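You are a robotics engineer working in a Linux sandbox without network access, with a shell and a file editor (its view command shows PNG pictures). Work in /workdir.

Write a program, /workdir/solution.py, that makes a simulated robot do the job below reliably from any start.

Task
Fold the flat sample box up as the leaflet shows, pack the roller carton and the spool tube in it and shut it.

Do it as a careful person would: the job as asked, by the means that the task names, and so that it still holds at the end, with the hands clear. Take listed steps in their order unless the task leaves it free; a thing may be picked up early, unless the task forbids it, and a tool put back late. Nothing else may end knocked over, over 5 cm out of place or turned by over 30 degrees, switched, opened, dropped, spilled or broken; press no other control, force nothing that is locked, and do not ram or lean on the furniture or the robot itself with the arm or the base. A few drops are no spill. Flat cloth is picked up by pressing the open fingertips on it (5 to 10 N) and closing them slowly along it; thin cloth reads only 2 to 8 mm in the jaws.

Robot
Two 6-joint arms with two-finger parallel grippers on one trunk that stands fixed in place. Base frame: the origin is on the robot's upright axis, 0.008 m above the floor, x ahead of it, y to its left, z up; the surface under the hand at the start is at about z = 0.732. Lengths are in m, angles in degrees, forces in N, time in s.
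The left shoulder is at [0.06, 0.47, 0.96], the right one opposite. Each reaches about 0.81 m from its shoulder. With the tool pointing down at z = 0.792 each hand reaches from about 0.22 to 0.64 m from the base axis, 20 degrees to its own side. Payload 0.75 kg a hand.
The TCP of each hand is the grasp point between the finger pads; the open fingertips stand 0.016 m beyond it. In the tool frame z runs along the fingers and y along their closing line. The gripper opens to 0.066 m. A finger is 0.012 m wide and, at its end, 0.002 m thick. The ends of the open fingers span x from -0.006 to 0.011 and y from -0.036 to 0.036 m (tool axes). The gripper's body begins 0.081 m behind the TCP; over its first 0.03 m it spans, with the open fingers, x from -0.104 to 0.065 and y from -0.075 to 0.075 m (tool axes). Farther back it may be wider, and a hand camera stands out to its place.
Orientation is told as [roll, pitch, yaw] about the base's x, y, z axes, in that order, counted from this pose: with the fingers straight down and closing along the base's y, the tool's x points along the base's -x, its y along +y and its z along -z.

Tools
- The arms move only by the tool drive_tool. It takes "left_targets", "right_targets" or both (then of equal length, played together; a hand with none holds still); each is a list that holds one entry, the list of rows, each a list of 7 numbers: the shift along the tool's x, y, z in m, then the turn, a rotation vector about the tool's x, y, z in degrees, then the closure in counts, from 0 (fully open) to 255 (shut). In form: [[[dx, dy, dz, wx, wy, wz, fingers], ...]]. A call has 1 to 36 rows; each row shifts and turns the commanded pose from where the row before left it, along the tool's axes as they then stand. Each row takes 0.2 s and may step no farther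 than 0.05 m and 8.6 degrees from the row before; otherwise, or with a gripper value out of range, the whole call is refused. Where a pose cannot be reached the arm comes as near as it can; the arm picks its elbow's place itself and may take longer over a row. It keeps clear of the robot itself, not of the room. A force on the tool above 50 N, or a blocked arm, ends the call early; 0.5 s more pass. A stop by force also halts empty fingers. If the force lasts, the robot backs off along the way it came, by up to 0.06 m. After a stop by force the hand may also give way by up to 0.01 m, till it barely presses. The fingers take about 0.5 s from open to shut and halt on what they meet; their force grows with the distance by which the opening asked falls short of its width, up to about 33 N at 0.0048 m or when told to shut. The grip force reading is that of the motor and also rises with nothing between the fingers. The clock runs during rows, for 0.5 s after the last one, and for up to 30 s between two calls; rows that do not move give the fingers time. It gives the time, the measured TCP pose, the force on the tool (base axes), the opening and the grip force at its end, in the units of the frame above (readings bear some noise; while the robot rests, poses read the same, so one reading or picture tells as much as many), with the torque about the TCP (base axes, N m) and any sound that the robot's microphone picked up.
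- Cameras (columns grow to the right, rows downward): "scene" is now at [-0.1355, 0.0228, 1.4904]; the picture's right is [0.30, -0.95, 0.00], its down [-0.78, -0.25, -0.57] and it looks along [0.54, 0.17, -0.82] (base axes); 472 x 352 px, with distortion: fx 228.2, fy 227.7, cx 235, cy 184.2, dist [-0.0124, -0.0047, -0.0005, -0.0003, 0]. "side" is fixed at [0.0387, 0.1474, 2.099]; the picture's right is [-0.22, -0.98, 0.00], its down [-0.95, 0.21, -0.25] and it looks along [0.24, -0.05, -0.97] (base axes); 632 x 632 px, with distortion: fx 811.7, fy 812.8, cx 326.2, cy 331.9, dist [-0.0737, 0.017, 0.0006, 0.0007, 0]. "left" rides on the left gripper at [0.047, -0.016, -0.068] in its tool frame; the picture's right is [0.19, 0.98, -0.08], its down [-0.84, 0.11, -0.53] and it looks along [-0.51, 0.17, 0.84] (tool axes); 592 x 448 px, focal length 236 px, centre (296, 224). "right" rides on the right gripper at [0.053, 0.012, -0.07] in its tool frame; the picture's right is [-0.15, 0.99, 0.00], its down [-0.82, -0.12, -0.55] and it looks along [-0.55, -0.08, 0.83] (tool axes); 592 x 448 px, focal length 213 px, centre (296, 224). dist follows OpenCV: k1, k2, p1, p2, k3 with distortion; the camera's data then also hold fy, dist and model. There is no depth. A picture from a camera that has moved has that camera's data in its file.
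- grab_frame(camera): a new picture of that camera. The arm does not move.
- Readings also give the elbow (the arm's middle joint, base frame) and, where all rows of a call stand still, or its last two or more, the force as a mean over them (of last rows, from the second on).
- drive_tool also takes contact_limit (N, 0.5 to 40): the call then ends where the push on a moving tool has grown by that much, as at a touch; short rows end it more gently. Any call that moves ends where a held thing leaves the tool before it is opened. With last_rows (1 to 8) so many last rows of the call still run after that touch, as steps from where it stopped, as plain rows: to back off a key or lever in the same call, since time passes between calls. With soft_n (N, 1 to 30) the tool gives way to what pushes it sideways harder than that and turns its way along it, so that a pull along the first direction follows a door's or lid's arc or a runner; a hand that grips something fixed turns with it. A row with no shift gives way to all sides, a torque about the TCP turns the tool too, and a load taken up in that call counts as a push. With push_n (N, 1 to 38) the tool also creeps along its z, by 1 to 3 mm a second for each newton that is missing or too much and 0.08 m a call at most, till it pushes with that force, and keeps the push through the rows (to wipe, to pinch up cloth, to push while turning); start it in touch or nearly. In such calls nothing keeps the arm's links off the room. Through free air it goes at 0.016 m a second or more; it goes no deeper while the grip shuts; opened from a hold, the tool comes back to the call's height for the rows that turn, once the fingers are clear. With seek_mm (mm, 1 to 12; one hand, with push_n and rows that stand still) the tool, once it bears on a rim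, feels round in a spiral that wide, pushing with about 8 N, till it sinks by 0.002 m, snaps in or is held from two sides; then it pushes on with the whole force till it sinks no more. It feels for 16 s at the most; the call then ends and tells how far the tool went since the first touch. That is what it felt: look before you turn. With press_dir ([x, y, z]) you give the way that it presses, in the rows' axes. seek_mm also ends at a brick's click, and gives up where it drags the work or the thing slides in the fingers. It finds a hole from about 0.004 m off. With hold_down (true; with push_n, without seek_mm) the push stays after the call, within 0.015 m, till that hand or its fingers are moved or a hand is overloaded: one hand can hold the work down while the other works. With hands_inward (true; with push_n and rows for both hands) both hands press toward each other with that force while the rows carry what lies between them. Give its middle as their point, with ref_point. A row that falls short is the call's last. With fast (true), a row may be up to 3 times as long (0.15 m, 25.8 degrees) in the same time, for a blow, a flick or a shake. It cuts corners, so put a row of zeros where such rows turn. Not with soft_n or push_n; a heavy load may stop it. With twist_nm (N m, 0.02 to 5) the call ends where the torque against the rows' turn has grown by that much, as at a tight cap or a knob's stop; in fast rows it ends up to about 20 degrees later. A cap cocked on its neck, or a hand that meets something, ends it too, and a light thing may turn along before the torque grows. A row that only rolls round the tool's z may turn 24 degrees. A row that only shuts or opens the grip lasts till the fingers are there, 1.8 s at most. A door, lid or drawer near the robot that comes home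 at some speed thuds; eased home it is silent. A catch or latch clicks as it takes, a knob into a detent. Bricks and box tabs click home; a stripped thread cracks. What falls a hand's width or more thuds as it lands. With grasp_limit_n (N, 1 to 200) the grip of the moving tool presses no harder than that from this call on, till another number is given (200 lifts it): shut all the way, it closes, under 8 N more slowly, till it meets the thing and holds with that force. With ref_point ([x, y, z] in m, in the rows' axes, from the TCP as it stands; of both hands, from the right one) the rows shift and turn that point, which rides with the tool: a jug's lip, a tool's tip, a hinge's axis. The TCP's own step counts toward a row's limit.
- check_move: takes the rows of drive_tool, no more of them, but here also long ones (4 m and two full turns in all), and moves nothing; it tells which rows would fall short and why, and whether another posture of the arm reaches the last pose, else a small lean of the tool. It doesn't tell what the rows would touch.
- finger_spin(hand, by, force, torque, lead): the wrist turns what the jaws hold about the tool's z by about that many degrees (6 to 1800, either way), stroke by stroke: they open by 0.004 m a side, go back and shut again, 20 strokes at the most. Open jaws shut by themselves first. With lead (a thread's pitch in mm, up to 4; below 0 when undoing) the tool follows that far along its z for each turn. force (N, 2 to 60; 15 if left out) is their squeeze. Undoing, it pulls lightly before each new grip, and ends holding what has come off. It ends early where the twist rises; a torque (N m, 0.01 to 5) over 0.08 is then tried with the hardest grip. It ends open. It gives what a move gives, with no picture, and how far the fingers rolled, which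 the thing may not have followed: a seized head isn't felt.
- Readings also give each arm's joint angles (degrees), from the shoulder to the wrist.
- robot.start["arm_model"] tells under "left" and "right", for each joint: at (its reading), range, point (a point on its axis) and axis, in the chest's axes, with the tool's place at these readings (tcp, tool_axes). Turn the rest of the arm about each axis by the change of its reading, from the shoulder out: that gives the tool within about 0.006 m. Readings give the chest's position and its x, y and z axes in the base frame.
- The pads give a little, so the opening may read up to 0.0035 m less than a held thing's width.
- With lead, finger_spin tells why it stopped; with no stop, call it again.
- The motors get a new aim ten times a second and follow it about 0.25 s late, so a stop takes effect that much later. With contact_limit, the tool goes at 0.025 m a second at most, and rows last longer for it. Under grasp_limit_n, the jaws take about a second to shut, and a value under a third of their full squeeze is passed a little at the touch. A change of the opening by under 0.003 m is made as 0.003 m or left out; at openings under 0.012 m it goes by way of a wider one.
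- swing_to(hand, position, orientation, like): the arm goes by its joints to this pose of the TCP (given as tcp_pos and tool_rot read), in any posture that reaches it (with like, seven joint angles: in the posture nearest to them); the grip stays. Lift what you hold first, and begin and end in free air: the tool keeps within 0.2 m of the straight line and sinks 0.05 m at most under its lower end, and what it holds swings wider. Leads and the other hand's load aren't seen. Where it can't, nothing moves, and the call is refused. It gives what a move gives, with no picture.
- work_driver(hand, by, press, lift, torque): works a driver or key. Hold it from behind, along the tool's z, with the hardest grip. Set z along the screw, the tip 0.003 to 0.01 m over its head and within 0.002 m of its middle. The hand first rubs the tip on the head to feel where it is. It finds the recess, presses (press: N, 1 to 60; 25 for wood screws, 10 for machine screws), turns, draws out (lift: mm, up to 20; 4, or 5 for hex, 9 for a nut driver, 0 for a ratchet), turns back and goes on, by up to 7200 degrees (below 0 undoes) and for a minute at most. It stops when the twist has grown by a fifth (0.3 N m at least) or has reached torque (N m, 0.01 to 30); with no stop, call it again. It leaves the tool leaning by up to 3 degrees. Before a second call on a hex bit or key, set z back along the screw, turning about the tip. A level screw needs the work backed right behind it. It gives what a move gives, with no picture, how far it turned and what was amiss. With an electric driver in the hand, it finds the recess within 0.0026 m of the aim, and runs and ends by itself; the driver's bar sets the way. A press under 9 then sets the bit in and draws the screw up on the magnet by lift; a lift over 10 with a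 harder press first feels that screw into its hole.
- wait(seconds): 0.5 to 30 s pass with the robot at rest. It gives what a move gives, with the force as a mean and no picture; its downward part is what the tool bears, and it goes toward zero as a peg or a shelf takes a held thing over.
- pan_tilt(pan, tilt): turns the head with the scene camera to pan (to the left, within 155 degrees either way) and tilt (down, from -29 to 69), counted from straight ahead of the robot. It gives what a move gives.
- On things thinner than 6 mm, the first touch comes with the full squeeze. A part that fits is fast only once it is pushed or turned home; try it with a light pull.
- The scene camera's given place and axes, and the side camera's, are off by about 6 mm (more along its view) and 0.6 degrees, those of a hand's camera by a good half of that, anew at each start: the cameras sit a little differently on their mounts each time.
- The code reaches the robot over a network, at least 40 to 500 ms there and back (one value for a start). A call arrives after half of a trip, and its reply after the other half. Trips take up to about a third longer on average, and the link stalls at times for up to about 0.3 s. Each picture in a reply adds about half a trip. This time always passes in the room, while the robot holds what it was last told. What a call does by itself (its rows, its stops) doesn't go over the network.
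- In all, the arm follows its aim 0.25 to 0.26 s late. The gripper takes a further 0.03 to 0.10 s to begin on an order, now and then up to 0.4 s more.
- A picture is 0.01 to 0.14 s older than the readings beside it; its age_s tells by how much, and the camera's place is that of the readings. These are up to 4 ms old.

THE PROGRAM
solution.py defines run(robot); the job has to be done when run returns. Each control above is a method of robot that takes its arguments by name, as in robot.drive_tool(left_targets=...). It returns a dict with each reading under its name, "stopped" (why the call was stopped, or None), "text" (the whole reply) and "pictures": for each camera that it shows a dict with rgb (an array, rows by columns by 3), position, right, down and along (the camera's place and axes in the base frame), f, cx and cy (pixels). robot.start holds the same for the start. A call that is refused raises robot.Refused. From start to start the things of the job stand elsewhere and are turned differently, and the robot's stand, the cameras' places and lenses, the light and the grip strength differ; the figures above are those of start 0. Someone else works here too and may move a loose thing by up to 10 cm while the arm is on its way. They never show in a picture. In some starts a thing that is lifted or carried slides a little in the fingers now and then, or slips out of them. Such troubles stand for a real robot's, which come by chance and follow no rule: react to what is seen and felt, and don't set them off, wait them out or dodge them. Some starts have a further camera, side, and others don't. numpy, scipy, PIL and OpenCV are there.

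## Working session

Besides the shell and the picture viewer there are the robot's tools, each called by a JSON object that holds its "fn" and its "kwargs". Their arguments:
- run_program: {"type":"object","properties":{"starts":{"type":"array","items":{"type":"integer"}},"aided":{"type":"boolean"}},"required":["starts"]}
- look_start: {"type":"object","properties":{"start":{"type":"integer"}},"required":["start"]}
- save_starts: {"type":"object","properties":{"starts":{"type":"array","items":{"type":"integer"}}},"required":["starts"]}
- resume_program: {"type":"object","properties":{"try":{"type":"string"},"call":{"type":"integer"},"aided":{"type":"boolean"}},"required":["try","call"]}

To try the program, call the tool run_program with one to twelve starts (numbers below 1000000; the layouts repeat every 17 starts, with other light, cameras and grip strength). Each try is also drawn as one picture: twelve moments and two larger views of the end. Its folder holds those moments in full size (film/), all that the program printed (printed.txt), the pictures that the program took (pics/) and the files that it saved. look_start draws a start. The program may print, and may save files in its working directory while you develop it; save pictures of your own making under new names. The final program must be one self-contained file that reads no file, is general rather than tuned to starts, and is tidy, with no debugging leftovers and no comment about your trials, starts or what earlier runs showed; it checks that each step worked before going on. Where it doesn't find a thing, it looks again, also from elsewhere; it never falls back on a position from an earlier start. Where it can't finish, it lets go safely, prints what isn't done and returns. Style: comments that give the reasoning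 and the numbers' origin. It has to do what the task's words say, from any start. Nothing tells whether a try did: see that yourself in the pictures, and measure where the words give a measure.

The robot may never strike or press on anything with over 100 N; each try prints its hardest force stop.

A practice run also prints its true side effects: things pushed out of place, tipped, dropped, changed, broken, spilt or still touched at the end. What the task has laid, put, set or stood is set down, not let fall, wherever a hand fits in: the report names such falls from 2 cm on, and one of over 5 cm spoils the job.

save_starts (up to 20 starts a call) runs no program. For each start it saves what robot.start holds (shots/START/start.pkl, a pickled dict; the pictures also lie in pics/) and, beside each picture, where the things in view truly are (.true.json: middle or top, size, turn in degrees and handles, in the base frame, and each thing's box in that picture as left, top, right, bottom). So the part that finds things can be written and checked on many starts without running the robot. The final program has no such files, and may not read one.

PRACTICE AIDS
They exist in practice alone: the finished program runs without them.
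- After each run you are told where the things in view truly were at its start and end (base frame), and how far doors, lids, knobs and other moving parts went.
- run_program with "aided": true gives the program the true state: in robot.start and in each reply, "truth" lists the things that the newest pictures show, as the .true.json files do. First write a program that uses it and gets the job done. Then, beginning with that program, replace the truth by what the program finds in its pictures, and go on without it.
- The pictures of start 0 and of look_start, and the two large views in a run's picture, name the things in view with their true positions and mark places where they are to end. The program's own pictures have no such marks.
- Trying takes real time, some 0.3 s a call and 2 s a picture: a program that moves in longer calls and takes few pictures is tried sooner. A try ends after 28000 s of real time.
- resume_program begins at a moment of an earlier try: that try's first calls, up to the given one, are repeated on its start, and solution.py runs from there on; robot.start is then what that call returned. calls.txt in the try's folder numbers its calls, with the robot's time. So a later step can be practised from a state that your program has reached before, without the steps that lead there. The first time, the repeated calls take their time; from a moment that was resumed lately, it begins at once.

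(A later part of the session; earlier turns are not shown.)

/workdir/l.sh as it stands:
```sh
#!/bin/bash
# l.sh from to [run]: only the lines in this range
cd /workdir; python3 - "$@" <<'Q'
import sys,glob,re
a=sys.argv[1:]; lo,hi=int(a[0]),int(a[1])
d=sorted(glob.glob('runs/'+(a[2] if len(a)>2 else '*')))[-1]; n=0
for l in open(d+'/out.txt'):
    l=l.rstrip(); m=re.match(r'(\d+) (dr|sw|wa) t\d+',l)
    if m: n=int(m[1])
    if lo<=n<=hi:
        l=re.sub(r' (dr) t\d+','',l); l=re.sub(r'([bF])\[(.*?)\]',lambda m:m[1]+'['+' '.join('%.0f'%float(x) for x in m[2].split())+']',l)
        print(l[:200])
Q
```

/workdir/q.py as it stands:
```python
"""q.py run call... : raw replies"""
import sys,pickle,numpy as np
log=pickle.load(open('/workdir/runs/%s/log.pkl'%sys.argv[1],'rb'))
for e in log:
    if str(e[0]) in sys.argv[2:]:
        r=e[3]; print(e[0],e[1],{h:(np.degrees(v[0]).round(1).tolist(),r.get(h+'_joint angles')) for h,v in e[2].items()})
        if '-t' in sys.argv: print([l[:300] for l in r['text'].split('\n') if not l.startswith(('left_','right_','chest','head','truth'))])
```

```bash
cd /workdir && cat src/g_pack.py
```

```text
# ---------------------------------------------------------------- packing and shutting

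def outside(frames, panel, x, y):
    """A point (mm, as on the flat blank) of a panel's outer face, and the way out from it."""
    R, t = frames[panel]
    return t + R @ [x * MM, y * MM, -CARD / 2], -R[:, 2]


def spanning(first, second, flip, roll):
    """The pose with one fingertip on each of two faces. The fingers point as far down as they
    can, and are then rolled about the line between their tips."""
    closing = unit(second[0] - first[0])
    along = rot(roll * DEG * closing) @ unit(closing * closing[2] - EZ)
    # A finger's end is 10 mm wide, so one corner touches before its middle does.
    a, b = (p + n * 5 * MM * abs(n @ np.cross(closing, along)) for p, n in (first, second))
    closing = unit(b - a)
    axes = aimed(along - closing * (along @ closing), flip * closing)
    return Pose((a + b) / 2 - 3.4 * MM * axes[:, 0], axes, np.linalg.norm(b - a))


class Job(Folder):

    def carry(self, name, goals, costs, height, lift, offsets=(0,)):
        """Takes an item across its width and sets it down at the best of these places. Taken at
        an offset (mm) from its middle, it turns in the fingers till one end drags."""
        width = ITEMS[name][1]

        def pose(flip, lean, tilt, along, place, level, opening=min(width + 0.024, OPEN)):
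            above = 6 + 5 * abs(math.sin(lean * DEG)) + opening / MM / 3 * abs(math.sin(tilt * DEG))
            return on_panel((rz(place[2]), np.array([*place[:2], level])), (along, 0, above),
                            rx(tilt * DEG) @ ry(lean * DEG) @ aimed(-EZ, flip * EY), opening)

        def path(grip, goal):
            place, level = self.items[name]
            way = np.linspace(place, planned + wrap(goal - planned), 5)
            return [pose(*grip, place, level), *(pose(*grip, at, self.bench() + lift) for at in way),
                    pose(*grip, goal, height, width + 0.01)]

        def awkward(flip, lean, tilt, along):
            return abs(lean) / 200 + abs(tilt) / 12 + abs(along) / 50
        for _ in range(4):
            frames, planned = self.est.frames(), self.items[name][0]
            grips = {h: sorted((self.risk(h, [(pose(*g, *self.items[name]), frames)], (name, "bottom"), (), 2.5) + awkward(*g), g)
                               for g in itertools.product(FLIPS, (0, -15, 15, -30, 30, -37, 37, -45, 45), (0, -10, 10), offsets))
                     for h in HANDS}
            ways = [(h, g, k, turn) for h in HANDS for cost, g in grips[h][:20] if cost < 2.5
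                    for k in range(len(goals)) for turn in (0, math.pi)]
            hand, grip, k, turn = self.choose(
                "carry the " + name, ways, lambda _, g, k, turn: [(p, frames) for p in path(g, goals[k] + [0, 0, turn])],
                (name, "bottom"), dislike=lambda _, g, k, turn: awkward(*g) + costs[k], limit=3.5)
            self.take_turn(hand)
            self.travel(hand, pose(*grip, *self.items[name]).back(0.09))
            if self.still_there(name, hand, planned):
                self.move(0.06, rest=2, **{hand: pose(*grip, *self.items[name]).but(0.028 * EZ)})
                if self.still_there(name, hand, planned):
                    break
        else:
            raise Stuck("the " + name + " is not where it was")
        first, *rest = path(grip, goals[k] + [0, 0, turn])
        self.move(0.04, rest=1, **{hand: [first.but(0.024 * EZ), first]})
        # Light card, so a light grip: 8 N carries it with a wide margin.
        self.move(0.05, rest=8, grasp_limit_n=8, **{hand: first.but(opening=SHUT)})
        try:
            for leg, speed in ((rest[:1], 0.05), (rest[1:-1], 0.1), (rest[-1:], 0.05)):
                if abs(self.est.opening[hand] - width) > 0.007:
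                    raise Stuck("the " + name + " is not in the fingers")
                self.move(speed, rest=1, go_on=0, **{hand: [p.but(opening=SHUT) for p in leg]})
        finally:
            self.put_item(name, np.array([*self.tip(hand)[:2], goals[k][2]]))
        self.withdraw(hand, lift + 0.01, width + 0.01)

    def still_there(self, name, hand, planned):
        """Looks at an item from above; if it has gone, seeks it. Where one of its ends is out
        of view, its place along itself stays as it was."""
        before = self.items[name][0]
        shown = self.find_item(name, self.view(hand))
        if not shown:
            self.park(hand)
            self.locate(name)
            return False
        place = self.items[name][0]
        place[2] = planned[2] + wrap(2 * (place[2] - planned[2])) / 2
        along = rz(place[2])[:, 0]
        if shown < 0.8 and abs((place - before) @ along) < 0.025:
            place -= (place - before) @ along * along
        self.put_item(name, place)
        return (abs(place - planned) < [0.02, 0.02, 15 * DEG]).all()

    def set_aside(self, name, zone):
        """Puts an item on a free spot of the bench, outside this outline and in easy reach."""
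        edge, place = rim(item_corners(name)[[0, 2, 6, 4]], 6, 0)[0], self.items[name][0]
        spots = np.mgrid[0.26:0.7:0.02, -0.1:0.6:0.02, 0:math.pi:30 * DEG].reshape(3, -1).T
        points = np.array([placed(edge, spot, self.bench()) for spot in spots])
        second, = set(ITEMS) - {name}
        reach = np.linalg.norm(spots[:, :2] - SHOULDER["left"][:2], axis=1)
        room = np.min([clearance(zone, points), clearance(placed(item_corners(second), *self.items[second]), points),
                       -self.off_bench(points).max(1), points[..., 0].min(1) - 0.2, reach - 0.2,
                       [from_solid(self.obstacles["leaflet"], p).min() - 0.04 for p in points]], 0)
        cost = 10 * np.maximum(0.05 - room, 0) + np.linalg.norm(spots[:, :2] - place[:2], axis=1) + 3 * np.maximum(reach - 0.54, 0)
        some = np.argsort(cost)[np.r_[:16, 16:256:8]]
        self.carry(name, spots[some], 5 * (cost[some] - cost.min()), self.bench(), 0.032, (0, -22, 22))
        self.locate(name)

    def fetch(self, name):
        """An item that is only just in reach cannot be taken far; it is first brought nearer."""
        self.set_aside(name, card_points(self.est.frames()))

    def make_room(self):
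        """Moves the items out of the way that the blank will take."""
        self.choose_station()
        # The hand that raises the front needs 60 mm of clear bench before the inner wall's edge.
        needed = np.r_[EDGE_POINT, brick((20, 90), (235,), (0,))]
        zone = np.vstack([placed(EDGE_POINT, self.place(), 0)] + [placed(needed, self.station(x), 0) for x in (NEAR, FAR)])
        for name in [*ITEMS] * 2:
            if clearance(zone, placed(rim(item_corners(name)[[0, 2, 6, 4]], 6, 0)[0], *self.items[name])) < 0.015:
                try:
                    self.set_aside(name, zone)
                except Cramped:
                    self.fetch(name)

    def first_side(self):
        self.calibrate("right", [(0.32, 15, 0), (0.24, 30, 60)])
        for hand, s in (("right", 1), ("left", -1)):
            self.calibrate(hand, [(0.2, 30, 90 * s), (0.21, 45, -30 * s), (0.21, 15, 150 * s)])
        self.raise_side(2)

    def second_side(self):
        """The blank now lies where the rest is done, so the arms' errors are taken there too."""
        for hand in (self.busy, other(self.busy)):
            s = 1 if hand == "right" else -1
            self.calibrate(hand, [(0.2, 0, -30 * s), (0.2, 15, 90 * s)])
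        self.raise_side(1)

    def pack(self, name, y):
        """Lays an item across the box, clear of where the wings and the flap will come down."""
        def packed():
            middle, axes = self.est.box_pose()
            corners = (placed(item_corners(name), *self.items[name]) - middle) @ axes
            return (abs(corners[:, :2] - [0, -2 * MM]) < [0.077, 0.059]).all() and abs(corners[:, 1].mean() - y * MM) < 0.014
        for _ in range(3):
            middle, axes = self.est.box_pose()
            if not packed():
                try:
                    self.carry(name, [np.array([*(middle + y * MM * axes[:, 1])[:2], self.place()[2]])], [0], self.bench() + CARD, 0.064)
                except Cramped:
                    self.fetch(name)
            self.inspect(self.busy, 0)
            if not self.find_item(name, self.view(self.busy)):
                self.locate(name)
            if packed():
                return
        raise Stuck("the " + name + " does not lie flat in the box")

    def on_wing(self, s, flip, roll, back, lid, wing, squeeze=0):
        """One fingertip on the lid and the other on a wing, near its free edge."""
        frames = self.shape(back=back, lid=lid, **{"wing+": wing, "wing-": wing})
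        pose = spanning(outside(frames, "lid", s * (56 - wing / 4), -222),
                        outside(frames, "wing+" if s > 0 else "wing-", s * 111, -222), flip, s * roll)
        return pose.but(push=frames["bottom"][0] @ [-s * squeeze, 0, 0] + 2.5 * frames["lid"][0][:, 2]), frames

    def tuck_wings(self):
        """The wings pass inside the sides only while both are pushed past square, and that has
        to be done while the lid is still steep. The hands' pushes cancel, so the box stays put."""
        goal = self.station(MIDWAY, -18)
        self.bring(goal, 6)
        _, hold, goal = self.take_side(["side-"], ["left"], goal, places=(20,), back=86, lid=36)
        self.slide("left", goal)
        self.move(0.05, left=hold(90).but(push=press(15)))

        # The wings meet the sides once the lid has leant over by 44 degrees. At much less than 35,
        # the finger's push would be too level, and would shove the box once that is let go.
        upright = 90 - 0.4 * max(self.est.angle("lid"), 0)        # a soft lid leaves the back wall behind
        leant, slack = 125 - upright, KEEPS * WING_BEND - 15

        def rise(flip, last_roll):
            back, lid = self.est.angle("back"), self.est.angle("lid")
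            stages = np.linspace((back, lid), (upright, leant), 6)
            return [self.on_wing(1, flip, np.interp(b + l, (45, 85, 108), (72, 58, last_roll)), b, l, slack) for b, l in stages]
        # Back wall, lid, wings, and the push on the wings.
        squeeze = [(upright, leant, slack), (upright, leant - 1, 73, 1), (upright, leant - 3, 88, 3), (upright, leant - 3, 101, 5),
                   (upright, leant + 8, 101, 5), (88, 52, 101, 5), (89, 58, 101, 5)]
        touched = ("lid", "wing+", "wing-")
        _, *far = self.choose("raise the lid", itertools.product(["right"], FLIPS, (45, 55, 35)),
                              lambda _, *way: rise(*way) + [self.on_wing(1, *way, 90, 62, 100)], touched,
                              dislike=lambda _, flip, roll: abs(roll - 50) / 100)
        self.travel("right", rise(*far)[0][0].back(0.025), touched)
        self.look(*HANDS)
        path = [pose for pose, _ in rise(*far)]
        for crease, angle in (("back", upright - 2), ("lid", leant + 2), ("back ear+", 89), ("back ear-", 89)):
            self.est.expect(crease, angle, 6)
        self.move(0.05, right=path)
        self.withdraw("left", 0.07, 0.024)
        _, *near = self.choose("reach the near wing", itertools.product(["left"], FLIPS, (5, -5, 15)),
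                               lambda _, *way: [self.on_wing(-1, *way, *s) for s in squeeze[::3]],
                               touched, self.on_wing(1, *far, *squeeze[3])[:1])
        self.travel("left", self.on_wing(-1, *near, *squeeze[0])[0].back(0.04), touched)
        self.look(*HANDS, doubt=5)

        def together(*stages):
            self.move(0.03, rest=1, right=[self.on_wing(1, *far, *s)[0] for s in stages],
                      left=[self.on_wing(-1, *near, *s)[0] for s in stages])
        together(*squeeze)
        # Wings that sit on the sides hold the hands up, or else spread and slip out from under them.
        left, right = (self.lag(hand) @ self.est.box_pose()[1] for hand in HANDS)
        if min(left[2], right[2]) > 0.007 or left[0] - right[0] > 0.016:
            for crease, angle in (("back", 48), ("lid", 30), ("wing+", 40), ("wing-", 40)):
                self.est.expect(crease, angle, 10)
            raise Stuck("a wing sits on a side")
        together((90, 63, 98, 5), (90, 63, 70))
        for crease, angle in (("back", 89), ("wing+", 87), ("wing-", 87), ("back ear+", 90), ("back ear-", 90)):
            self.est.expect(crease, angle, 3)
        # On a smooth bench the sloping lid drives the box forward, by up to 30 mm, and stays higher.
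        self.est.x[self.est.at["place"][:2]] += 0.01 * self.est.box_pose()[1][:2, 1]
        self.est.expect("lid", 61, 6)
        self.withdraw("left")

    def on_lid(self, flip, roll, lid, newtons):
        """The second finger comes down on the front wall, so the lid ends flush with that."""
        frames = self.shape(back=90, lid=lid)
        return spanning(outside(frames, "lid", 0, -235), outside(frames, "lid", 0, -268), flip, roll).but(push=press(newtons))

    def tuck_flap(self):
        """One finger lowers the lid while the other holds the flap past square. The right hand
        takes that push from behind the back wall."""
        def shape(lid, flap):
            return self.shape(back=90, lid=lid, flap=flap)

        def on_flap(flip, roll, lid, flap, squeeze=0, depth=26):
            frames = shape(lid, flap)
            pose = spanning(outside(frames, "lid", 0, -215), outside(frames, "flap", 0, -260.3 - depth), flip, roll)
            return pose.but(push=frames["bottom"][0] @ [0, -squeeze, -3 - 3 * (lid > 70)])

        def behind(flip, roll, newtons=0):
            frames = self.shape(back=90)
            return spanning(outside(frames, "back", -28, -108), outside(frames, "back", 28, -108),
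                            flip, roll).but(push=newtons * frames["bottom"][0][:, 1])
        lid = self.est.angle("lid")
        _, *way = self.choose("tuck the flap in", itertools.product(["left"], FLIPS, (0, -15, 15, -30, 30)),
                              lambda _, *way: [(on_flap(*way, *s), shape(*s)) for s in ((lid, 50), (77, 103))], NAMES,
                              [self.aim("right")], lambda _, flip, roll: abs(roll) / 200)
        self.travel("left", on_flap(*way, lid, 50).but(0.04 * EZ))
        self.look("scene", "left", doubt=12)
        self.require(back=72, lid=50)
        lid = max(self.est.angle("lid") + self.est.angle("back") - 90, 62)
        self.move(0.04, left=[on_flap(*way, lid, 50).but(up * EZ) for up in (0.035, 0)])
        self.withdraw("right")
        _, *prop = self.choose("back the box", itertools.product(["right"], FLIPS, (50, 40, 60)),
                               lambda _, *prop: [(behind(*prop), self.shape(back=90))], NAMES, [self.aim("left")])
        self.travel("right", behind(*prop).back(0.03))
        self.look("scene", *HANDS, doubt=6)
        self.move(0.04, right=behind(*prop))
        stages = [(lid, 80, 4), (lid + 1, 103, 7), (70, 103, 7), (77, 101, 7)]
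        self.move(0.03, left=[on_flap(*way, *s) for s in stages], right=[behind(*prop, s[2] + 3) for s in stages])
        self.move(0.03, left=[on_flap(*way, 79, 70, 0, 12), on_flap(*way, 80, 0, 0, 12)], right=behind(*prop, 2))
        self.move(0.03, rest=25, left=[self.on_lid(*way, *s) for s in ((82, 4), (86, 6), (90, 8), (90, 16))],
                  right=[behind(*prop, newtons) for newtons in (2, 2, 3, 7)])
        self.withdraw("right")

    def press_lid(self):
        lid = min(self.est.angle("lid"), 84)
        _, *way = self.choose("press the lid", itertools.product(["left"], FLIPS, (0, -15, 15)),
                              lambda _, *way: [(self.on_lid(*way, lid, 0), self.shape())], NAMES)
        self.travel("left", self.on_lid(*way, lid, 0).but(0.03 * EZ))
        self.look("left")
        self.move(0.03, rest=25, left=[self.on_lid(*way, *s) for s in ((lid, 4), (90, 8), (90, 20))])

    def shut(self):
        angle = self.est.angle
        for name in ITEMS:
            self.obstacles.pop(name, None)       # they lie below the rim, and go where the box goes
        if angle("back") + angle("lid") < 138:
            # Lying low, the back wall catches under its ears. Nor does a push on a limp lid raise it.
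            if angle("back") < 26 or angle("lid") > 30:
                self.bend_wing(1, 65, [{"back": (None, a), "lid": (None, 0)} for a in (88, 75, 65)])
                self.withdraw("left", 0.08)
            if min(angle("wing+"), angle("wing-")) < 40:
                self.fold_wings()
            self.tuck_wings()
        for _ in range(2):
            if angle("lid") < 76 or angle("flap") < 70:
                self.tuck_flap()
            else:
                self.press_lid()
            flush = self.lag("left")[2] < 0.004
            self.withdraw("left")
            for crease in CREASES:
                self.est.expect(crease, 89, 6 if hangs_on(crease, "lid") else 1.5)
            self.take_turn("left")
            self.inspect("left", 20, (50, 35, 15))
            if flush and angle("lid") > 86:
                break
        self.require(back=82, lid=80 if flush else 86, flap=55, **{"wing+": 55, "wing-": 55})

    def let_go(self):
        """Sets down an item that is in the fingers, frees both hands and draws them back."""
        for hand in HANDS:
            pose = Pose(*self.est.hand_pose(hand), self.aim(hand).opening)
            if np.linalg.norm(pose.tip - PARKED[hand].tip) < 0.03:
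                continue
            if pose.opening == SHUT and self.est.opening[hand] > 0.016 and any(
                    np.linalg.norm(pose.tip[:2] - place[:2]) < 0.02 for place, _ in self.items.values()):
                with contextlib.suppress(Stuck):
                    self.move(0.03, contact_limit=8, **{hand: pose.but((self.bench() + 0.009 - pose.tip[2]) * EZ)})
            with contextlib.suppress(Stuck):
                self.withdraw(hand, 0.07, min(self.est.opening[hand] + 0.024, OPEN))
            self.swing(hand, self.aim(hand).but(max(self.bench() + 0.16 - self.aim(hand).tip[2], 0.02) * EZ))
            self.swing(hand, PARKED[hand])
        for crease in CREASES:
            if self.est.angle(crease) > 5:
                self.est.expect(crease, self.est.angle(crease), 8)

    def steps(self):
        return [("find the things on the bench", self.survey),
                ("clear the room that the blank needs", self.make_room),
                ("fold up the first side", self.first_side),
                ("fold up the second side", self.second_side),
                ("fold in the back ears", lambda: self.fold_ears("back")),
                ("fold in the front ears", lambda: self.fold_ears("front")),
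                ("fold up the front wall", self.raise_front),
                ("roll the front wall over into its slots", self.lock_front),
                ("fold up the back wall", self.raise_back),
                ("fold in the wings and the flap", self.fold_wings),
                ("pack the roller carton", lambda: self.pack("roller carton", 14)),
                ("pack the spool tube", lambda: self.pack("spool tube", -39)),
                ("shut the lid", self.shut)]

    def attempt(self, step, tries=6):
        """Does a step. After a mishap it lets go, looks at how things stand and tries again.
        Gives the last mishap if the step is still not done."""
        mishap = None
        for _ in range(tries):
            try:
                if mishap and self.bench_edges is not None:
                    self.inspect(self.busy)
                return step()
            except (Stuck, self.robot.Refused) as why:
                mishap = str(why)
                with contextlib.suppress(self.robot.Refused):
                    self.let_go()
        return mishap


def run(robot):
    job = Job(robot)
    steps = job.steps()
    for number, (_, step) in enumerate(steps):
        if mishap := job.attempt(step):
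            print(f"Stopped: {mishap}. Not done: {'; '.join(name for name, _ in steps[number:])}.")
            return
    job.let_go()
    print("The box is folded, packed and shut.")
```

```bash
cd /workdir && ./l.sh 141 170 061_start58 | cut -c1-260 | head -70
```

```text
141 R b[-95 -49 56] e[-0.4 1.1 -1.4] F[2 3 -3] w45.2  side-=75
142 R b[-84 -44 193] e[-0.2 0.8 -1.8] F[-0 -0 -2] w60.2
143 R b[-66 -50 202] e[-0.7 0.4 1.0] F[0 0 1] w66.0
   fit right 0.75 [2.6 0.0 0.4] -0.7
   fit scene 0.91 [2.7 0.5 0.4] -0.6
146 wa t364
CHECKPOINT 3 061_start58 146 t364
STEP 3 fold up the second side
147 R b[27 -93 102] e[0.4 0.7 0.4] F[-4 -3 0] w66.0
   fit scene 0.91 [2.6 0.5 0.3] -0.6
   fit right 0.97 [2.7 0.6 0.3] -0.6
150 R b[-10 -56 105] e[1.0 -0.1 -1.5] F[4 5 -1] w66.0
   fit scene 0.90 [2.7 0.5 0.3] -0.6
   fit right 0.78 [2.7 0.5 0.2] -0.6
153 R b[-205 -271 240] e[0.7 0.2 -2.4] F[1 2 0] w66.0
154 L b[4 84 98] e[-2.0 -0.5 1.1] F[-4 3 0] w65.5
   fit scene 0.91 [2.7 0.6 0.2] -0.5
   fit left 0.98 [2.8 0.6 0.1] -0.6
157 L b[-8 30 106] e[-0.2 0.4 -0.2] F[-3 4 0] w65.5
   fit scene 0.93 [2.8 0.6 0.0] -0.6
   fit left 0.98 [2.8 0.6 0.0] -0.6
  plan take a side left 0.6 side- 1 0 -10 | deck=13 1s
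160 L b[-95 -4 66] e[-2.2 -0.8 -1.7] F[4 -6 -1] w34.0
   fit left 0.95 [3.2 0.1 -0.0] -0.6
162 L b[-95 -3 13] e[-2.8 0.6 -0.4] F[-1 1 1] w34.0
163 L b[-90 -4 18] e[-3.1 -0.6 0.9] F[-3 5 1] w2.0 box [412 -40 740] -2 t1 side-=88
164 L b[-148 17 13] e[-1.0 1.9 -3.3] F[0 0 -0] w2.0 box [356 -14 738] -1 t0
165 L b[-87 4 64] e[-1.4 0.9 -1.3] F[2 -4 -2] w40.0  side-=75
166 L b[-59 14 202] e[-1.1 1.6 -1.0] F[2 -4 -0] w64.0
   fit left 0.95 [2.5 2.2 -0.1] 0.4
   fit scene 0.96 [2.2 1.5 -0.2] 0.3
  plan take a side left 0.3 side- -1 20 -20 | deck=-11 4s
  plan lever up a side right 40 side+ -1 50 0 | reach=13 0s
169 L b[-85 472 243] e[-1.1 0.1 -0.6] F[3 -0 1] w64.0
170 R b[106 -43 18] e[0.4 3.2 0.4] F[-5 -5 0] w66.0
   fit right 0.84 [2.3 1.2 -0.2] 0.4
```

```bash
cd /workdir && for c in 146 166 169 183 186 199 201 208 220; do echo == $c; python3 q.py 061_start58 $c 2>&1 | cut -c1-330 | head -8; done
```

```text
== 146
146 wait {'left': ([-3.3, -14.3, 115.5, 1.0, 79.6, -3.7], [3.5, -24.8, 0.0, 126.9, -1.2, 79.3, 3.6]), 'right': ([58.7, 22.8, 87.5, -16.2, 49.1, -113.9], [58.9, 11.8, 0.0, 98.7, -16.6, 49.5, -113.4])}
== 166
166 drive_tool {'left': ([-68.6, 31.5, 71.9, 17.3, 58.0, 103.2], [68.7, 21.9, 0.0, 83.4, -17.2, 58.1, -102.8]), 'right': ([50.4, -14.8, 115.9, 0.6, 78.7, 18.1], [50.7, -25.1, 0.0, 127.2, 0.2, 78.3, 18.4])}
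== 169
169 drive_tool {'left': ([-3.2, -14.2, 115.4, 1.0, 79.6, -3.8], [3.3, -25.0, 0.0, 126.8, -1.1, 79.5, 3.5]), 'right': ([50.4, -14.8, 115.9, 0.6, 78.7, 18.1], [50.7, -25.1, 0.0, 127.2, 0.2, 78.3, 18.4])}
== 183
183 drive_tool {'left': ([-3.2, -14.2, 115.4, 1.0, 79.6, -3.8], [3.3, -25.0, 0.0, 126.9, -1.1, 79.5, 3.5]), 'right': ([48.4, 34.9, 62.5, 12.2, 74.5, 42.3], [48.6, 25.7, 0.0, 73.7, 12.1, 74.5, 42.0])}
== 186
186 drive_tool {'left': ([-3.2, -14.2, 115.4, 1.0, 79.6, -3.8], [3.3, -25.0, 0.0, 126.9, -1.1, 79.5, 3.5]), 'right': ([44.4, 65.4, 41.8, 10.7, 66.8, -50.6], [44.6, 54.7, 0.0, 53.6, 10.5, 67.2, -50.1])}
== 199
199 drive_tool {'left': ([-3.2, -14.2, 115.4, 1.0, 79.6, -3.8], [3.3, -25.0, 0.0, 126.9, -1.1, 79.5, 3.5]), 'right': ([49.1, 33.4, 64.0, 12.4, 73.4, 42.7], [49.2, 24.0, 0.0, 76.2, 12.4, 73.0, 42.3])}
== 201
201 grab_frame {'left': ([-3.2, -14.2, 115.4, 1.0, 79.6, -3.8], None), 'right': ([49.1, 33.4, 64.0, 12.4, 73.4, 42.7], None)}
== 208
208 drive_tool {'left': ([-3.2, -14.2, 115.4, 1.0, 79.6, -3.8], [3.3, -25.1, 0.0, 126.9, -1.1, 79.5, 3.5]), 'right': ([44.8, 41.8, 74.5, 13.2, 66.9, 67.1], [44.8, 30.8, 0.0, 86.0, 13.2, 66.7, 66.7])}
== 220
220 grab_frame {'left': ([-62.6, 47.3, 60.6, 8.4, 66.9, 23.8], None), 'right': ([50.3, -15.1, 115.9, 0.7, 78.8, 18.0], None)}
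```

```bash
cd /workdir && cat src/e_look.py
```

```text
# ---------------------------------------------------------------- finding things

ITEMS = {"spool tube": np.array([120, 24, 22]) * MM, "roller carton": np.array([90, 46, 20]) * MM}
# The leaflet is an A3 sheet that leans back on an easel: its corners from the middle of its foot.
LEAFLET = np.array([[0, -210, 0], [0, 210, 0], [135, 210, 265], [135, -210, 265]]) * MM


def placed(points, place, height):
    """Points of a thing that stands at place = (x, y, yaw)."""
    return points @ rz(place[2]).T + [place[0], place[1], height]


def item_corners(name):
    return brick((-500, 500), (-500, 500), (0, 1000)) * ITEMS[name]


def rim(corners, count, width):
    """Pairs of points to the inside and the outside of a rectangle's edges."""
    share = (np.arange(count)[:, None] + 0.5) / count
    edges = [(a + share * (b - a), unit(corners.mean(0) - (a + b) / 2)) for a, b in zip(corners, np.roll(corners, -1, 0))]
    return [np.vstack([p + side * width * inward for p, inward in edges]) for side in (1, -1)]


def clearance(zone, points):
    """How far the nearest of each set of points stays outside the hull of the zone's points."""
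    edges = ConvexHull(zone[:, :2]).equations
    return (points[..., :2] @ edges[:, :2].T + edges[:, 2]).max(-1).min(-1)


def climb(score, x, steps, halvings):
    """Compass search for the highest score, along the axes or along the rows of a matrix."""
    x, best = np.array(x, float), score(x)
    steps = np.diag(steps) if np.ndim(steps) == 1 else steps
    for k in range(halvings):
        for _ in range(12):
            before = best
            for step in steps / 2 ** k:
                for trial in (x + step, x - step):
                    if (value := score(trial)) > best:
                        x, best = trial, value
                        break
            if best == before:
                break
    return x, best


class View:
    """The rays of a picture that the robot does not hide, on a grid of every so many pixels."""

    def __init__(self, pic, est):
        self.pic, self.step, self.card = pic, 4 if pic.camera in HANDS else 2, est.card_mask(pic)
        grid = np.stack(np.meshgrid(*(np.arange(0, n, self.step) for n in pic.size)), -1)
        rays = pic.rays(grid.reshape(-1, 2))
        self.free = np.isinf(solid_hits(est.robot_solids(pic.camera), pic.eye, rays)).reshape(grid.shape[:2])
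        self.uv, self.rays = grid[self.free], rays[self.free.ravel()]

    def of(self, image):
        return image[self.uv[:, 1], self.uv[:, 0]]

    def at(self, image, points):
        """The image's values where these points are seen, nan where the robot hides them."""
        u, v = np.moveaxis(np.clip(self.pic.project(points) + 0.5, 0, self.pic.size - 1).astype(int), -1, 0)
        return np.where(self.free[v // self.step, u // self.step], image[v, u], np.nan)

    def on_level(self, height):
        return self.pic.eye + self.rays * ((height - self.pic.eye[2]) / np.minimum(self.rays[:, 2:], -1e-6))

    def find_outline(self, image, outline, height, turns):
        """The place within the arms' reach at which an outline is highest in this image against
        its surroundings, and that contrast (1 at most). outline(width) gives the point pairs."""
        def contrast(xy, turn, pairs):
            inner, outer = (self.at(image, placed(p, (0, 0, turn), height) + np.c_[xy, 0 * xy[:, 0]][:, None]) for p in pairs)
            return np.nan_to_num(np.clip(inner - outer, -1, 1), nan=0.3).mean(1)
        grid, wide = np.mgrid[0.18:0.85:0.016, -0.5:0.6:0.016].reshape(2, -1).T, outline(0.014)
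        coarse = [contrast(grid, turn * DEG, wide) for turn in turns]
        found = []
        for k in np.argsort([-c.max() for c in coarse])[:4]:
            place = [*grid[coarse[k].argmax()], turns[k] * DEG]
            fine = [np.vstack(p) for p in zip(*map(outline, (0.003, 0.006, 0.012)))]
            found.append(climb(lambda p: contrast(np.array([p[:2]]), p[2], fine)[0], place, [0.008, 0.008, 4 * DEG], 4))
        return max(found, key=lambda f: f[1])


def card_outline(est, pic, width):
    """Point pairs across the box's outline as it is now folded, from the middle of its bottom."""
    frames = est.frames()
    which, on_card = est.visible_edges(pic, frames, [], np.arange(0, len(EDGE_PANEL), 7))
    p, _, across = est.outline(pic, frames, which[~on_card])
    axes, middle = frames["bottom"]
    return [(p + side * width * across - middle) @ axes for side in (-1, 1)]


def bench_outline(view, blank, beside_blank, height):
    """The edges of what is in view of the bench's top, found by the colour beside the blank."""
    pic = view.pic
    uv = pic.project(beside_blank[solid_hits([(DECK, 0.01)], pic.eye, beside_blank - pic.eye) > 1])
    warmth, light = (np.median(sample(image, uv)) for image in (pic.warmth, pic.light))
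    like = (abs(cv2.blur(pic.warmth, (3, 3)) - warmth) < 0.05) & (abs(pic.light - light) < 0.4)
    cells = np.mgrid[0.1:1:0.01, -0.7:0.7:0.01, height:height:1j][..., 0].transpose(1, 2, 0)
    top = cv2.morphologyEx(np.uint8(view.at(like, cells) == 1), cv2.MORPH_OPEN, np.ones((4, 4)))
    top[clearance(blank, cells[:, :, None]) < 0] = 1
    # The items and the arms cut the top into patches with gaps of less than 0.1 m.
    patches = cv2.connectedComponents(cv2.dilate(top, np.ones((9, 9))))[1] * top
    points = cells[patches == np.bincount(patches[top > 0]).argmax(), :2]
    # Where it runs into the deck's shadow, it is taken to go on under the deck.
    return ConvexHull(np.r_[points, points[abs(points[:, 0] - 0.25) < 0.025] - [0.08, 0]]).equations


class Surveyor(Planner):
    """Keeps track of where the box, the two items, the leaflet and the bench are."""

    def __init__(self, robot):
        super().__init__(robot)
        self.items, self.bench_edges, self.locked = {}, None, ()

    def off_bench(self, points):
        return (points[..., :2] @ self.bench_edges[:, :2].T + self.bench_edges[:, 2]).max(-1)

    def view(self, camera):
        return View(self.picture(camera), self.est)

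    def put_item(self, name, place):
        middle, axes = self.est.box_pose()
        height = self.bench() + CARD * (panel_at(*((place[:2] - middle[:2]) @ axes[:2, :2])) == 0)
        self.items[name] = (place, height)
        self.obstacles[name] = solid(placed(item_corners(name), place, height))

    def find_item(self, name, view):
        """Lays the item's silhouette on its colour and its white label. Gives the share of the
        item that is in view, or 0 if it does not fit anywhere."""
        pic, height = view.pic, self.bench()
        ground = view.on_level(height + 0.01)
        on_card = np.isfinite(card_hits(self.est.frames(), pic.eye, view.rays).min(0))
        on_bench = (self.off_bench(ground) < -0.015) & np.isinf(solid_hits([(self.obstacles["leaflet"], 0.01)], pic.eye, view.rays))
        if (on_bench & ~on_card).sum() < 50:
            return 0
        warmth, light = view.of(pic.warmth), view.of(pic.light)
        red, yellow = -np.diff(np.log(view.of(pic.rgb) + 4)).T
        warmth, light, yellow, red = (v - np.median(v[on_bench & ~on_card]) for v in (warmth, light, yellow, red))
        card = [np.median(v[on_card]) if on_card.sum() > 50 else usual
                for v, usual in ((warmth, 0.27), (yellow, 0.36), (red, 0.24), (light, 0))]
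        # The head camera's few pixels on an item are blurred with their surroundings.
        blue_by, yellow_by, white_by = (0.13, 0.25, 0.3) if pic.camera in HANDS else (0.07, 0.11, 0.15)
        # Card in its own shade is as yellow as the carton, but it is also redder and darker.
        yellow -= card[1] + yellow_by + 2.5 * np.maximum(red - card[2] - 0.06, 0)
        shade = np.interp(light - card[3], (-1.5, 0, 0.5), (-1.5, 0, 0.2)) * on_card
        colours = {"spool tube": warmth < -blue_by, "roller carton": yellow + shade > 0}
        label = (light > white_by) & (warmth < card[0] - 0.08)
        # Near the robot, what is taken for bench may be the brown floor, which has a yellow stripe.
        kinds = [colours[name], sum(colours.values()) > 0, label, (warmth > 0.15) & ~on_card & (ground[:, 0] > 0.255)]
        votes = np.array([np.select(kinds, [1, -0.7, white, 0.6], -0.7) for white in (-0.1, 1)]).T
        votes[~on_bench & (warmth > 0.1)] = 0
        seeds, fits = ground[colours[name] & on_bench, :2], [(0, 0, None)]
        while len(seeds) > 3 and len(fits) < 4:
            seed = max(seeds[::1 + len(seeds) // 100], key=lambda s: (np.linalg.norm(seeds - s, axis=1) < 0.04).sum())
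            near = np.linalg.norm(ground[:, :2] - seed, axis=1) < 0.15
            fits.append(self.fit_item(name, view, view.rays[near], votes[near], seed))
            seeds = seeds[np.linalg.norm(seeds - seed, axis=1) > 0.08]
        _, shown, place = max(fits, key=lambda fit: fit[0])
        if shown:
            self.put_item(name, place)
        return shown

    def fit_item(self, name, view, rays, votes, seed):
        """Each ray has two votes: for passing through the item, and for meeting its label there.
        Gives the fit's score, the share in view and the place."""
        pic, height, planes, size = view.pic, self.bench(), solid(item_corners(name)), ITEMS[name]

        def covered(place):
            R = rz(place[2])
            eye, own = (pic.eye - [*place[:2], height]) @ R, rays @ R
            hit = np.flatnonzero(np.isfinite(solid_hits([(planes, 0)], eye, own)))
            top = eye + own[hit] * (size[2] - eye[2]) / own[hit, 2:]
            return votes[hit, 1 * (abs(top[:, :2]) < size[:2] * [0.43, 0.4]).all(1)]
        starts = [[*placed(np.array([along, 0, 0]), (*seed, turn), 0)[:2], turn]
                  for turn in np.arange(0, 180, 15) * DEG for along in (-0.04, 0, 0.04)]
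        starts = sorted(starts + list(self.items.get(name, ())[:1]), key=lambda place: -covered(place).sum())
        place, score = max((climb(lambda p: covered(p).sum(), s, rz(s[2]).T * [[0.012], [0.012], [12 * DEG]], 5) for s in starts[:4]),
                           key=lambda found: found[1])
        whole = cv2.contourArea(cv2.convexHull(np.float32(pic.project(placed(item_corners(name), place, height))))) / view.step ** 2
        score, shown = score / whole, len(covered(place)) / whole
        return (score, shown, place) if shown > 0.36 and score > 0.4 * shown + 0.1 * (1 - shown) else (0, 0, None)

    def find_box(self, view, turns, beyond=0.0):
        """Seeks the box, folded as it is, all over the bench in a fixed camera's picture. This
        is rough, so it counts only if it finds the box beyond that distance from where it was."""
        place, contrast = view.find_outline(view.pic.warmth / 0.15, functools.partial(card_outline, self.est, view.pic),
                                            self.est.box_pose()[0][2], turns)
        found = contrast > 0.42 and np.linalg.norm(wrap(place - self.place()) * [1, 1, 0.12]) > beyond
        if found:
            self.est.reset(self.est.at["place"], place, [0.012, 0.012, 3 * DEG])
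        return found

    def area_votes(self, view):
        """Rays that pass near the box, and for each, +1 if it meets card and -1 if not."""
        vote = 2 * view.of(view.card) - 1
        vote[(self.off_bench(view.on_level(self.bench())) > 0) & (vote > 0)] = 0.1       # the floor is brown too
        vote[np.isfinite(solid_hits([(s, 0.004) for s in self.obstacles.values()], view.pic.eye, view.rays))] = 0
        near = np.linalg.norm(np.cross(unit(view.rays), self.est.box_pose()[0] - view.pic.eye), axis=1) < 0.38
        keep = np.flatnonzero(near & (vote != 0))[::3]
        return view.pic.eye, view.rays[keep], vote[keep]

    def edge_votes(self, view, frames):
        """By panel, how many of its edge samples lie on an edge in the picture, and how many do not."""
        est, pic = self.est, view.pic
        est.place_camera(pic)
        which, on_card = est.visible_edges(pic, frames, [], np.flatnonzero(EDGE_PANEL))
        p, _, across = est.outline(pic, frames, which)
        uv = pic.project(p)
        found = est.edge_strength(pic, view.card, uv, unit(pic.project(p + 1e-4 * across) - uv + 1e-9),
                                  np.array([-0.4, 0, 0.4]) * view.step, on_card).max(1) > 0.35
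        # Card before card often shows no edge, and shadows on it show false ones. A crease has
        # samples from both of its panels.
        weight = np.where(on_card, 0.35, 1) / (1 + (EDGE_CREASE[which] >= 0)) * np.isfinite(view.at(view.card, p))
        return np.array([np.bincount(EDGE_PANEL[which], weight * (found == kind), len(NAMES)) for kind in (1, 0)])

    def area_score(self, areas):
        frames = self.est.frames()
        return sum(vote[np.isfinite(card_hits(frames, eye, rays).min(0))].sum() for eye, rays, vote in areas)

    def match_silhouettes(self, areas, creases):
        """Finds the box's place and these creases' angles roughly, however wrong they were."""
        est = self.est
        i = np.array([*est.at["place"], *(est.at[c] for c in creases)])
        before, steps = est.x[i], np.array([0.016, 0.016] + [6 * DEG] * (1 + len(creases)))

        def score(x):
            est.x[i] = x
            return self.area_score(areas) - 2 * np.log1p(((x - before) / steps) ** 2).sum()
        x, _ = climb(score, before, steps, 2)
        for k in range(3, len(x)):
            x = max([x] + [np.r_[x[:k], a * DEG, x[k + 1:]] for a in range(0, 111, 10)], key=score)
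        est.reset(i, climb(score, x, steps / 2, 2)[0], np.maximum(np.sqrt(est.P[i, i]), steps / 3))

    def make_out(self, views, least=0.6):
        """Fits the box. An edge fit finds only what is near, so where edges disagree it is begun
        again from other places and angles; such a fit is kept only if it is clearly better."""
        est, areas = self.est, [self.area_votes(view) for view in views]
        est.loosen_box()
        for crease in self.locked:
            est.expect(crease, 89.5, 1.5)
        x0, P0, creases, fits = est.x.copy(), est.P.copy(), est.at["creases"], []
        unsure = [c for c in CREASES if est.doubt(c) > 5]

        def fit(handicap=0):
            agree = self.try_fit(views, 0)
            found, missed = np.stack([self.edge_votes(view, est.frames()) for view in views], 1)
            surprise = np.log1p((est.x - x0)[creases] ** 2 / (P0[creases, creases] + (3 * DEG) ** 2)).sum()
            wrong = [NAMES[k] for k in np.flatnonzero((missed > 4 + 0.25 * found).any(0))]
            fits.append((self.area_score(areas) + (0.5 * found - missed).sum() - 6 * surprise - handicap,
                         est.x, est.P, agree, [c for c in CREASES if any(hangs_on(panel, c) for panel in wrong)]))
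            est.x, est.P = x0.copy(), P0.copy()
            return max(fits, key=lambda f: f[0])[1:]
        x, P, agree, wrong = fit()
        for widen in (lambda: self.match_silhouettes(areas, unsure), lambda: est.loosen_box(20)):
            if agree < 0.75:
                widen()
                x, P, agree, wrong = fit(10)
        for crease, turn in itertools.product(CREASES, (-15, 15, -40, 40)):
            base = x if agree > 0.6 else x0
            if crease in wrong and crease not in self.locked and -20 < base[est.at[crease]] / DEG + turn < 115:
                est.x[est.at["place"]], est.x[creases] = base[est.at["place"]], base[creases]
                for c in wrong:
                    if hangs_on(c, crease):
                        est.expect(c, base[est.at[c]] / DEG + turn if c == crease else x0[est.at[c]] / DEG, 8)
                x, P, agree, wrong = fit(10)
        est.x, est.P = (x, P) if agree > least else (x0, P0)
        return agree > least

    def try_fit(self, views, least=0.6):
        """Fits the edges in the pictures and gives the share of them that agree. If that is too
        small, it takes the fit back and gives 0."""
        est = self.est
        before = (est.x.copy(), est.P.copy())
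        shares, counts = np.array([est.fit(view.pic) for view in views]).T
        agree = shares @ counts / max(counts.sum(), 1)
        if agree < least:
            est.x, est.P = before
        return agree * (agree >= least)

    def look(self, *cameras, doubt=2.5):
        """A last correction from close by, of about so many mm. Such a picture may show too little
        of the box to fit it, so the head camera has the say on whether the box is still there."""
        before = self.est.box_pose()[0]
        views = [self.view(camera) for camera in cameras]
        self.est.loosen_box(doubt)
        seen = self.try_fit(views)
        if not seen:
            scene = self.view("scene")
            seen = self.try_fit([scene], 0.7) or self.make_out([scene, *views]) or self.make_out([scene], 0.5)
        if not seen or np.linalg.norm(self.est.box_pose()[0] - before) > (10 + 3 * doubt) * MM:
            raise Stuck("the box is not where it was")

    def viewpoint(self, hand, target, distance, lean, heading, spin):
        """The pose that has the target in the half of the hand's picture that the fingers leave free."""
        away = math.atan2(*(target - SHOULDER[hand])[1::-1]) + heading * DEG
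        axes = rz(away) @ ry(-lean * DEG) @ rz(spin * DEG - away) @ DOWN
        sight = axes[:, 2]
        axes = axes @ ry(12 * DEG)
        return Pose(target - distance * sight - axes @ self.est.mount[hand][0], axes, OPEN)

    def go_and_view(self, hand, target, distance=0.29, lean=15, spin=None):
        """Takes the hand's camera to where it sees the target about as asked."""
        def pose(_, farther, *way):
            return self.viewpoint(hand, target, distance + farther, *way)

        def dislike(_, farther, its_lean, heading, its_spin):
            turn = abs(math.sin(its_spin * DEG)) if spin is None else abs(wrap((its_spin - spin) * DEG))
            return 2 * farther + abs(its_lean - lean) / 150 + abs(heading) / 400 + 0.2 * turn + 0.08 * np.linalg.norm(
                rotvec(self.aim(hand).axes.T @ rz(its_spin * DEG) @ DOWN))
        self.travel(hand, pose(*self.choose(
            "look from above", itertools.product([hand], (0, 0.06), (0, 15, 30, 45, 55), (0, -40, 40), range(0, 360, 30)),
            lambda *way: [(pose(*way), self.est.frames())], (), [self.aim(other(hand))], dislike)))
        return self.view(hand)

    def inspect(self, hand, y=-20, leans=(15, 0, 35)):
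        """Finds the box and its crease angles anew, from above this place on its middle line."""
        est = self.est
        for lean in leans:
            middle, axes = est.box_pose()
            height = max(0.02, (card_points(est.frames())[:, 2].max() - middle[2]) / 3)
            views = [self.go_and_view(hand, middle + axes @ [0, y * MM, height], lean=lean), self.view("scene")]
            if self.make_out(views):
                return
            if not any(self.aim(h).push.any() for h in HANDS):
                self.find_box(views[1], self.place()[2] / DEG + np.arange(-42, 43, 6), 0.03)
        raise Stuck("the box cannot be made out")

    def calibrate(self, hand, ways):
        """Looks at the flat blank from several sides, which tells the arm's errors."""
        self.take_turn(hand)
        fingers_seen = False
        for way in ways:
            middle, axes = self.est.box_pose()
            view = self.go_and_view(hand, middle + axes[:, 1] * (0.04 if hand == "left" else -0.07), *way)
            fingers_seen = fingers_seen or self.est.fit_fingers(view.pic)
            if not self.try_fit([self.view("scene")]):
                self.inspect(hand)
            else:
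                self.try_fit([view])

    def survey(self):
        """With the hands drawn back, the head camera shows all that is on the bench."""
        for hand in HANDS:
            self.swing(hand, PARKED[hand])
        for pan in (0, -25, 25):
            self.call("pan_tilt", pan=pan, tilt=55)
            self.call("wait", seconds=1)
            view = self.view("scene")
            if self.find_box(view, range(-180, 180, 6)) and self.try_fit([view]):
                break
        else:
            raise Stuck("the flat box is not to be seen")
        view = View(view.pic, self.est)
        foot, _ = view.find_outline(view.pic.light / 0.4, functools.partial(rim, LEAFLET, 10), self.bench(), range(-90, 91, 6))
        self.obstacles["leaflet"] = solid(placed(np.r_[LEAFLET, LEAFLET[:2] + [0.19, 0, 0]], foot, self.bench()))
        beside = placed(card_outline(self.est, view.pic, 0.025)[1], self.place(), self.bench())
        self.bench_edges = bench_outline(view, placed(EDGE_POINT, self.place(), 0), beside, self.bench())
        self.calibrate("left", [(0.32, 15, 0), (0.24, 30, -60), (0.22, 15, 30)])
        for name in ITEMS:
            self.locate(name)

    def locate(self, name):
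        """Seeks an item with the head camera, and failing that with a hand's, all over the bench."""
        self.park(self.busy)
        self.take_turn("left")
        if self.find_item(name, self.view("scene")):
            return
        spots = [self.items[name][0][:2]] if name in self.items else []
        for spot in spots + [self.place()[:2], (0.28, 0.22), (0.52, 0.22), (0.4, 0.42), (0.26, 0), (0.58, 0)]:
            if any(self.find_item(name, view()) for view in (
                    lambda: self.go_and_view("left", np.array([*spot, self.bench()])), lambda: self.view("scene"))):
                return
        raise Stuck("the " + name + " is not to be seen")
```

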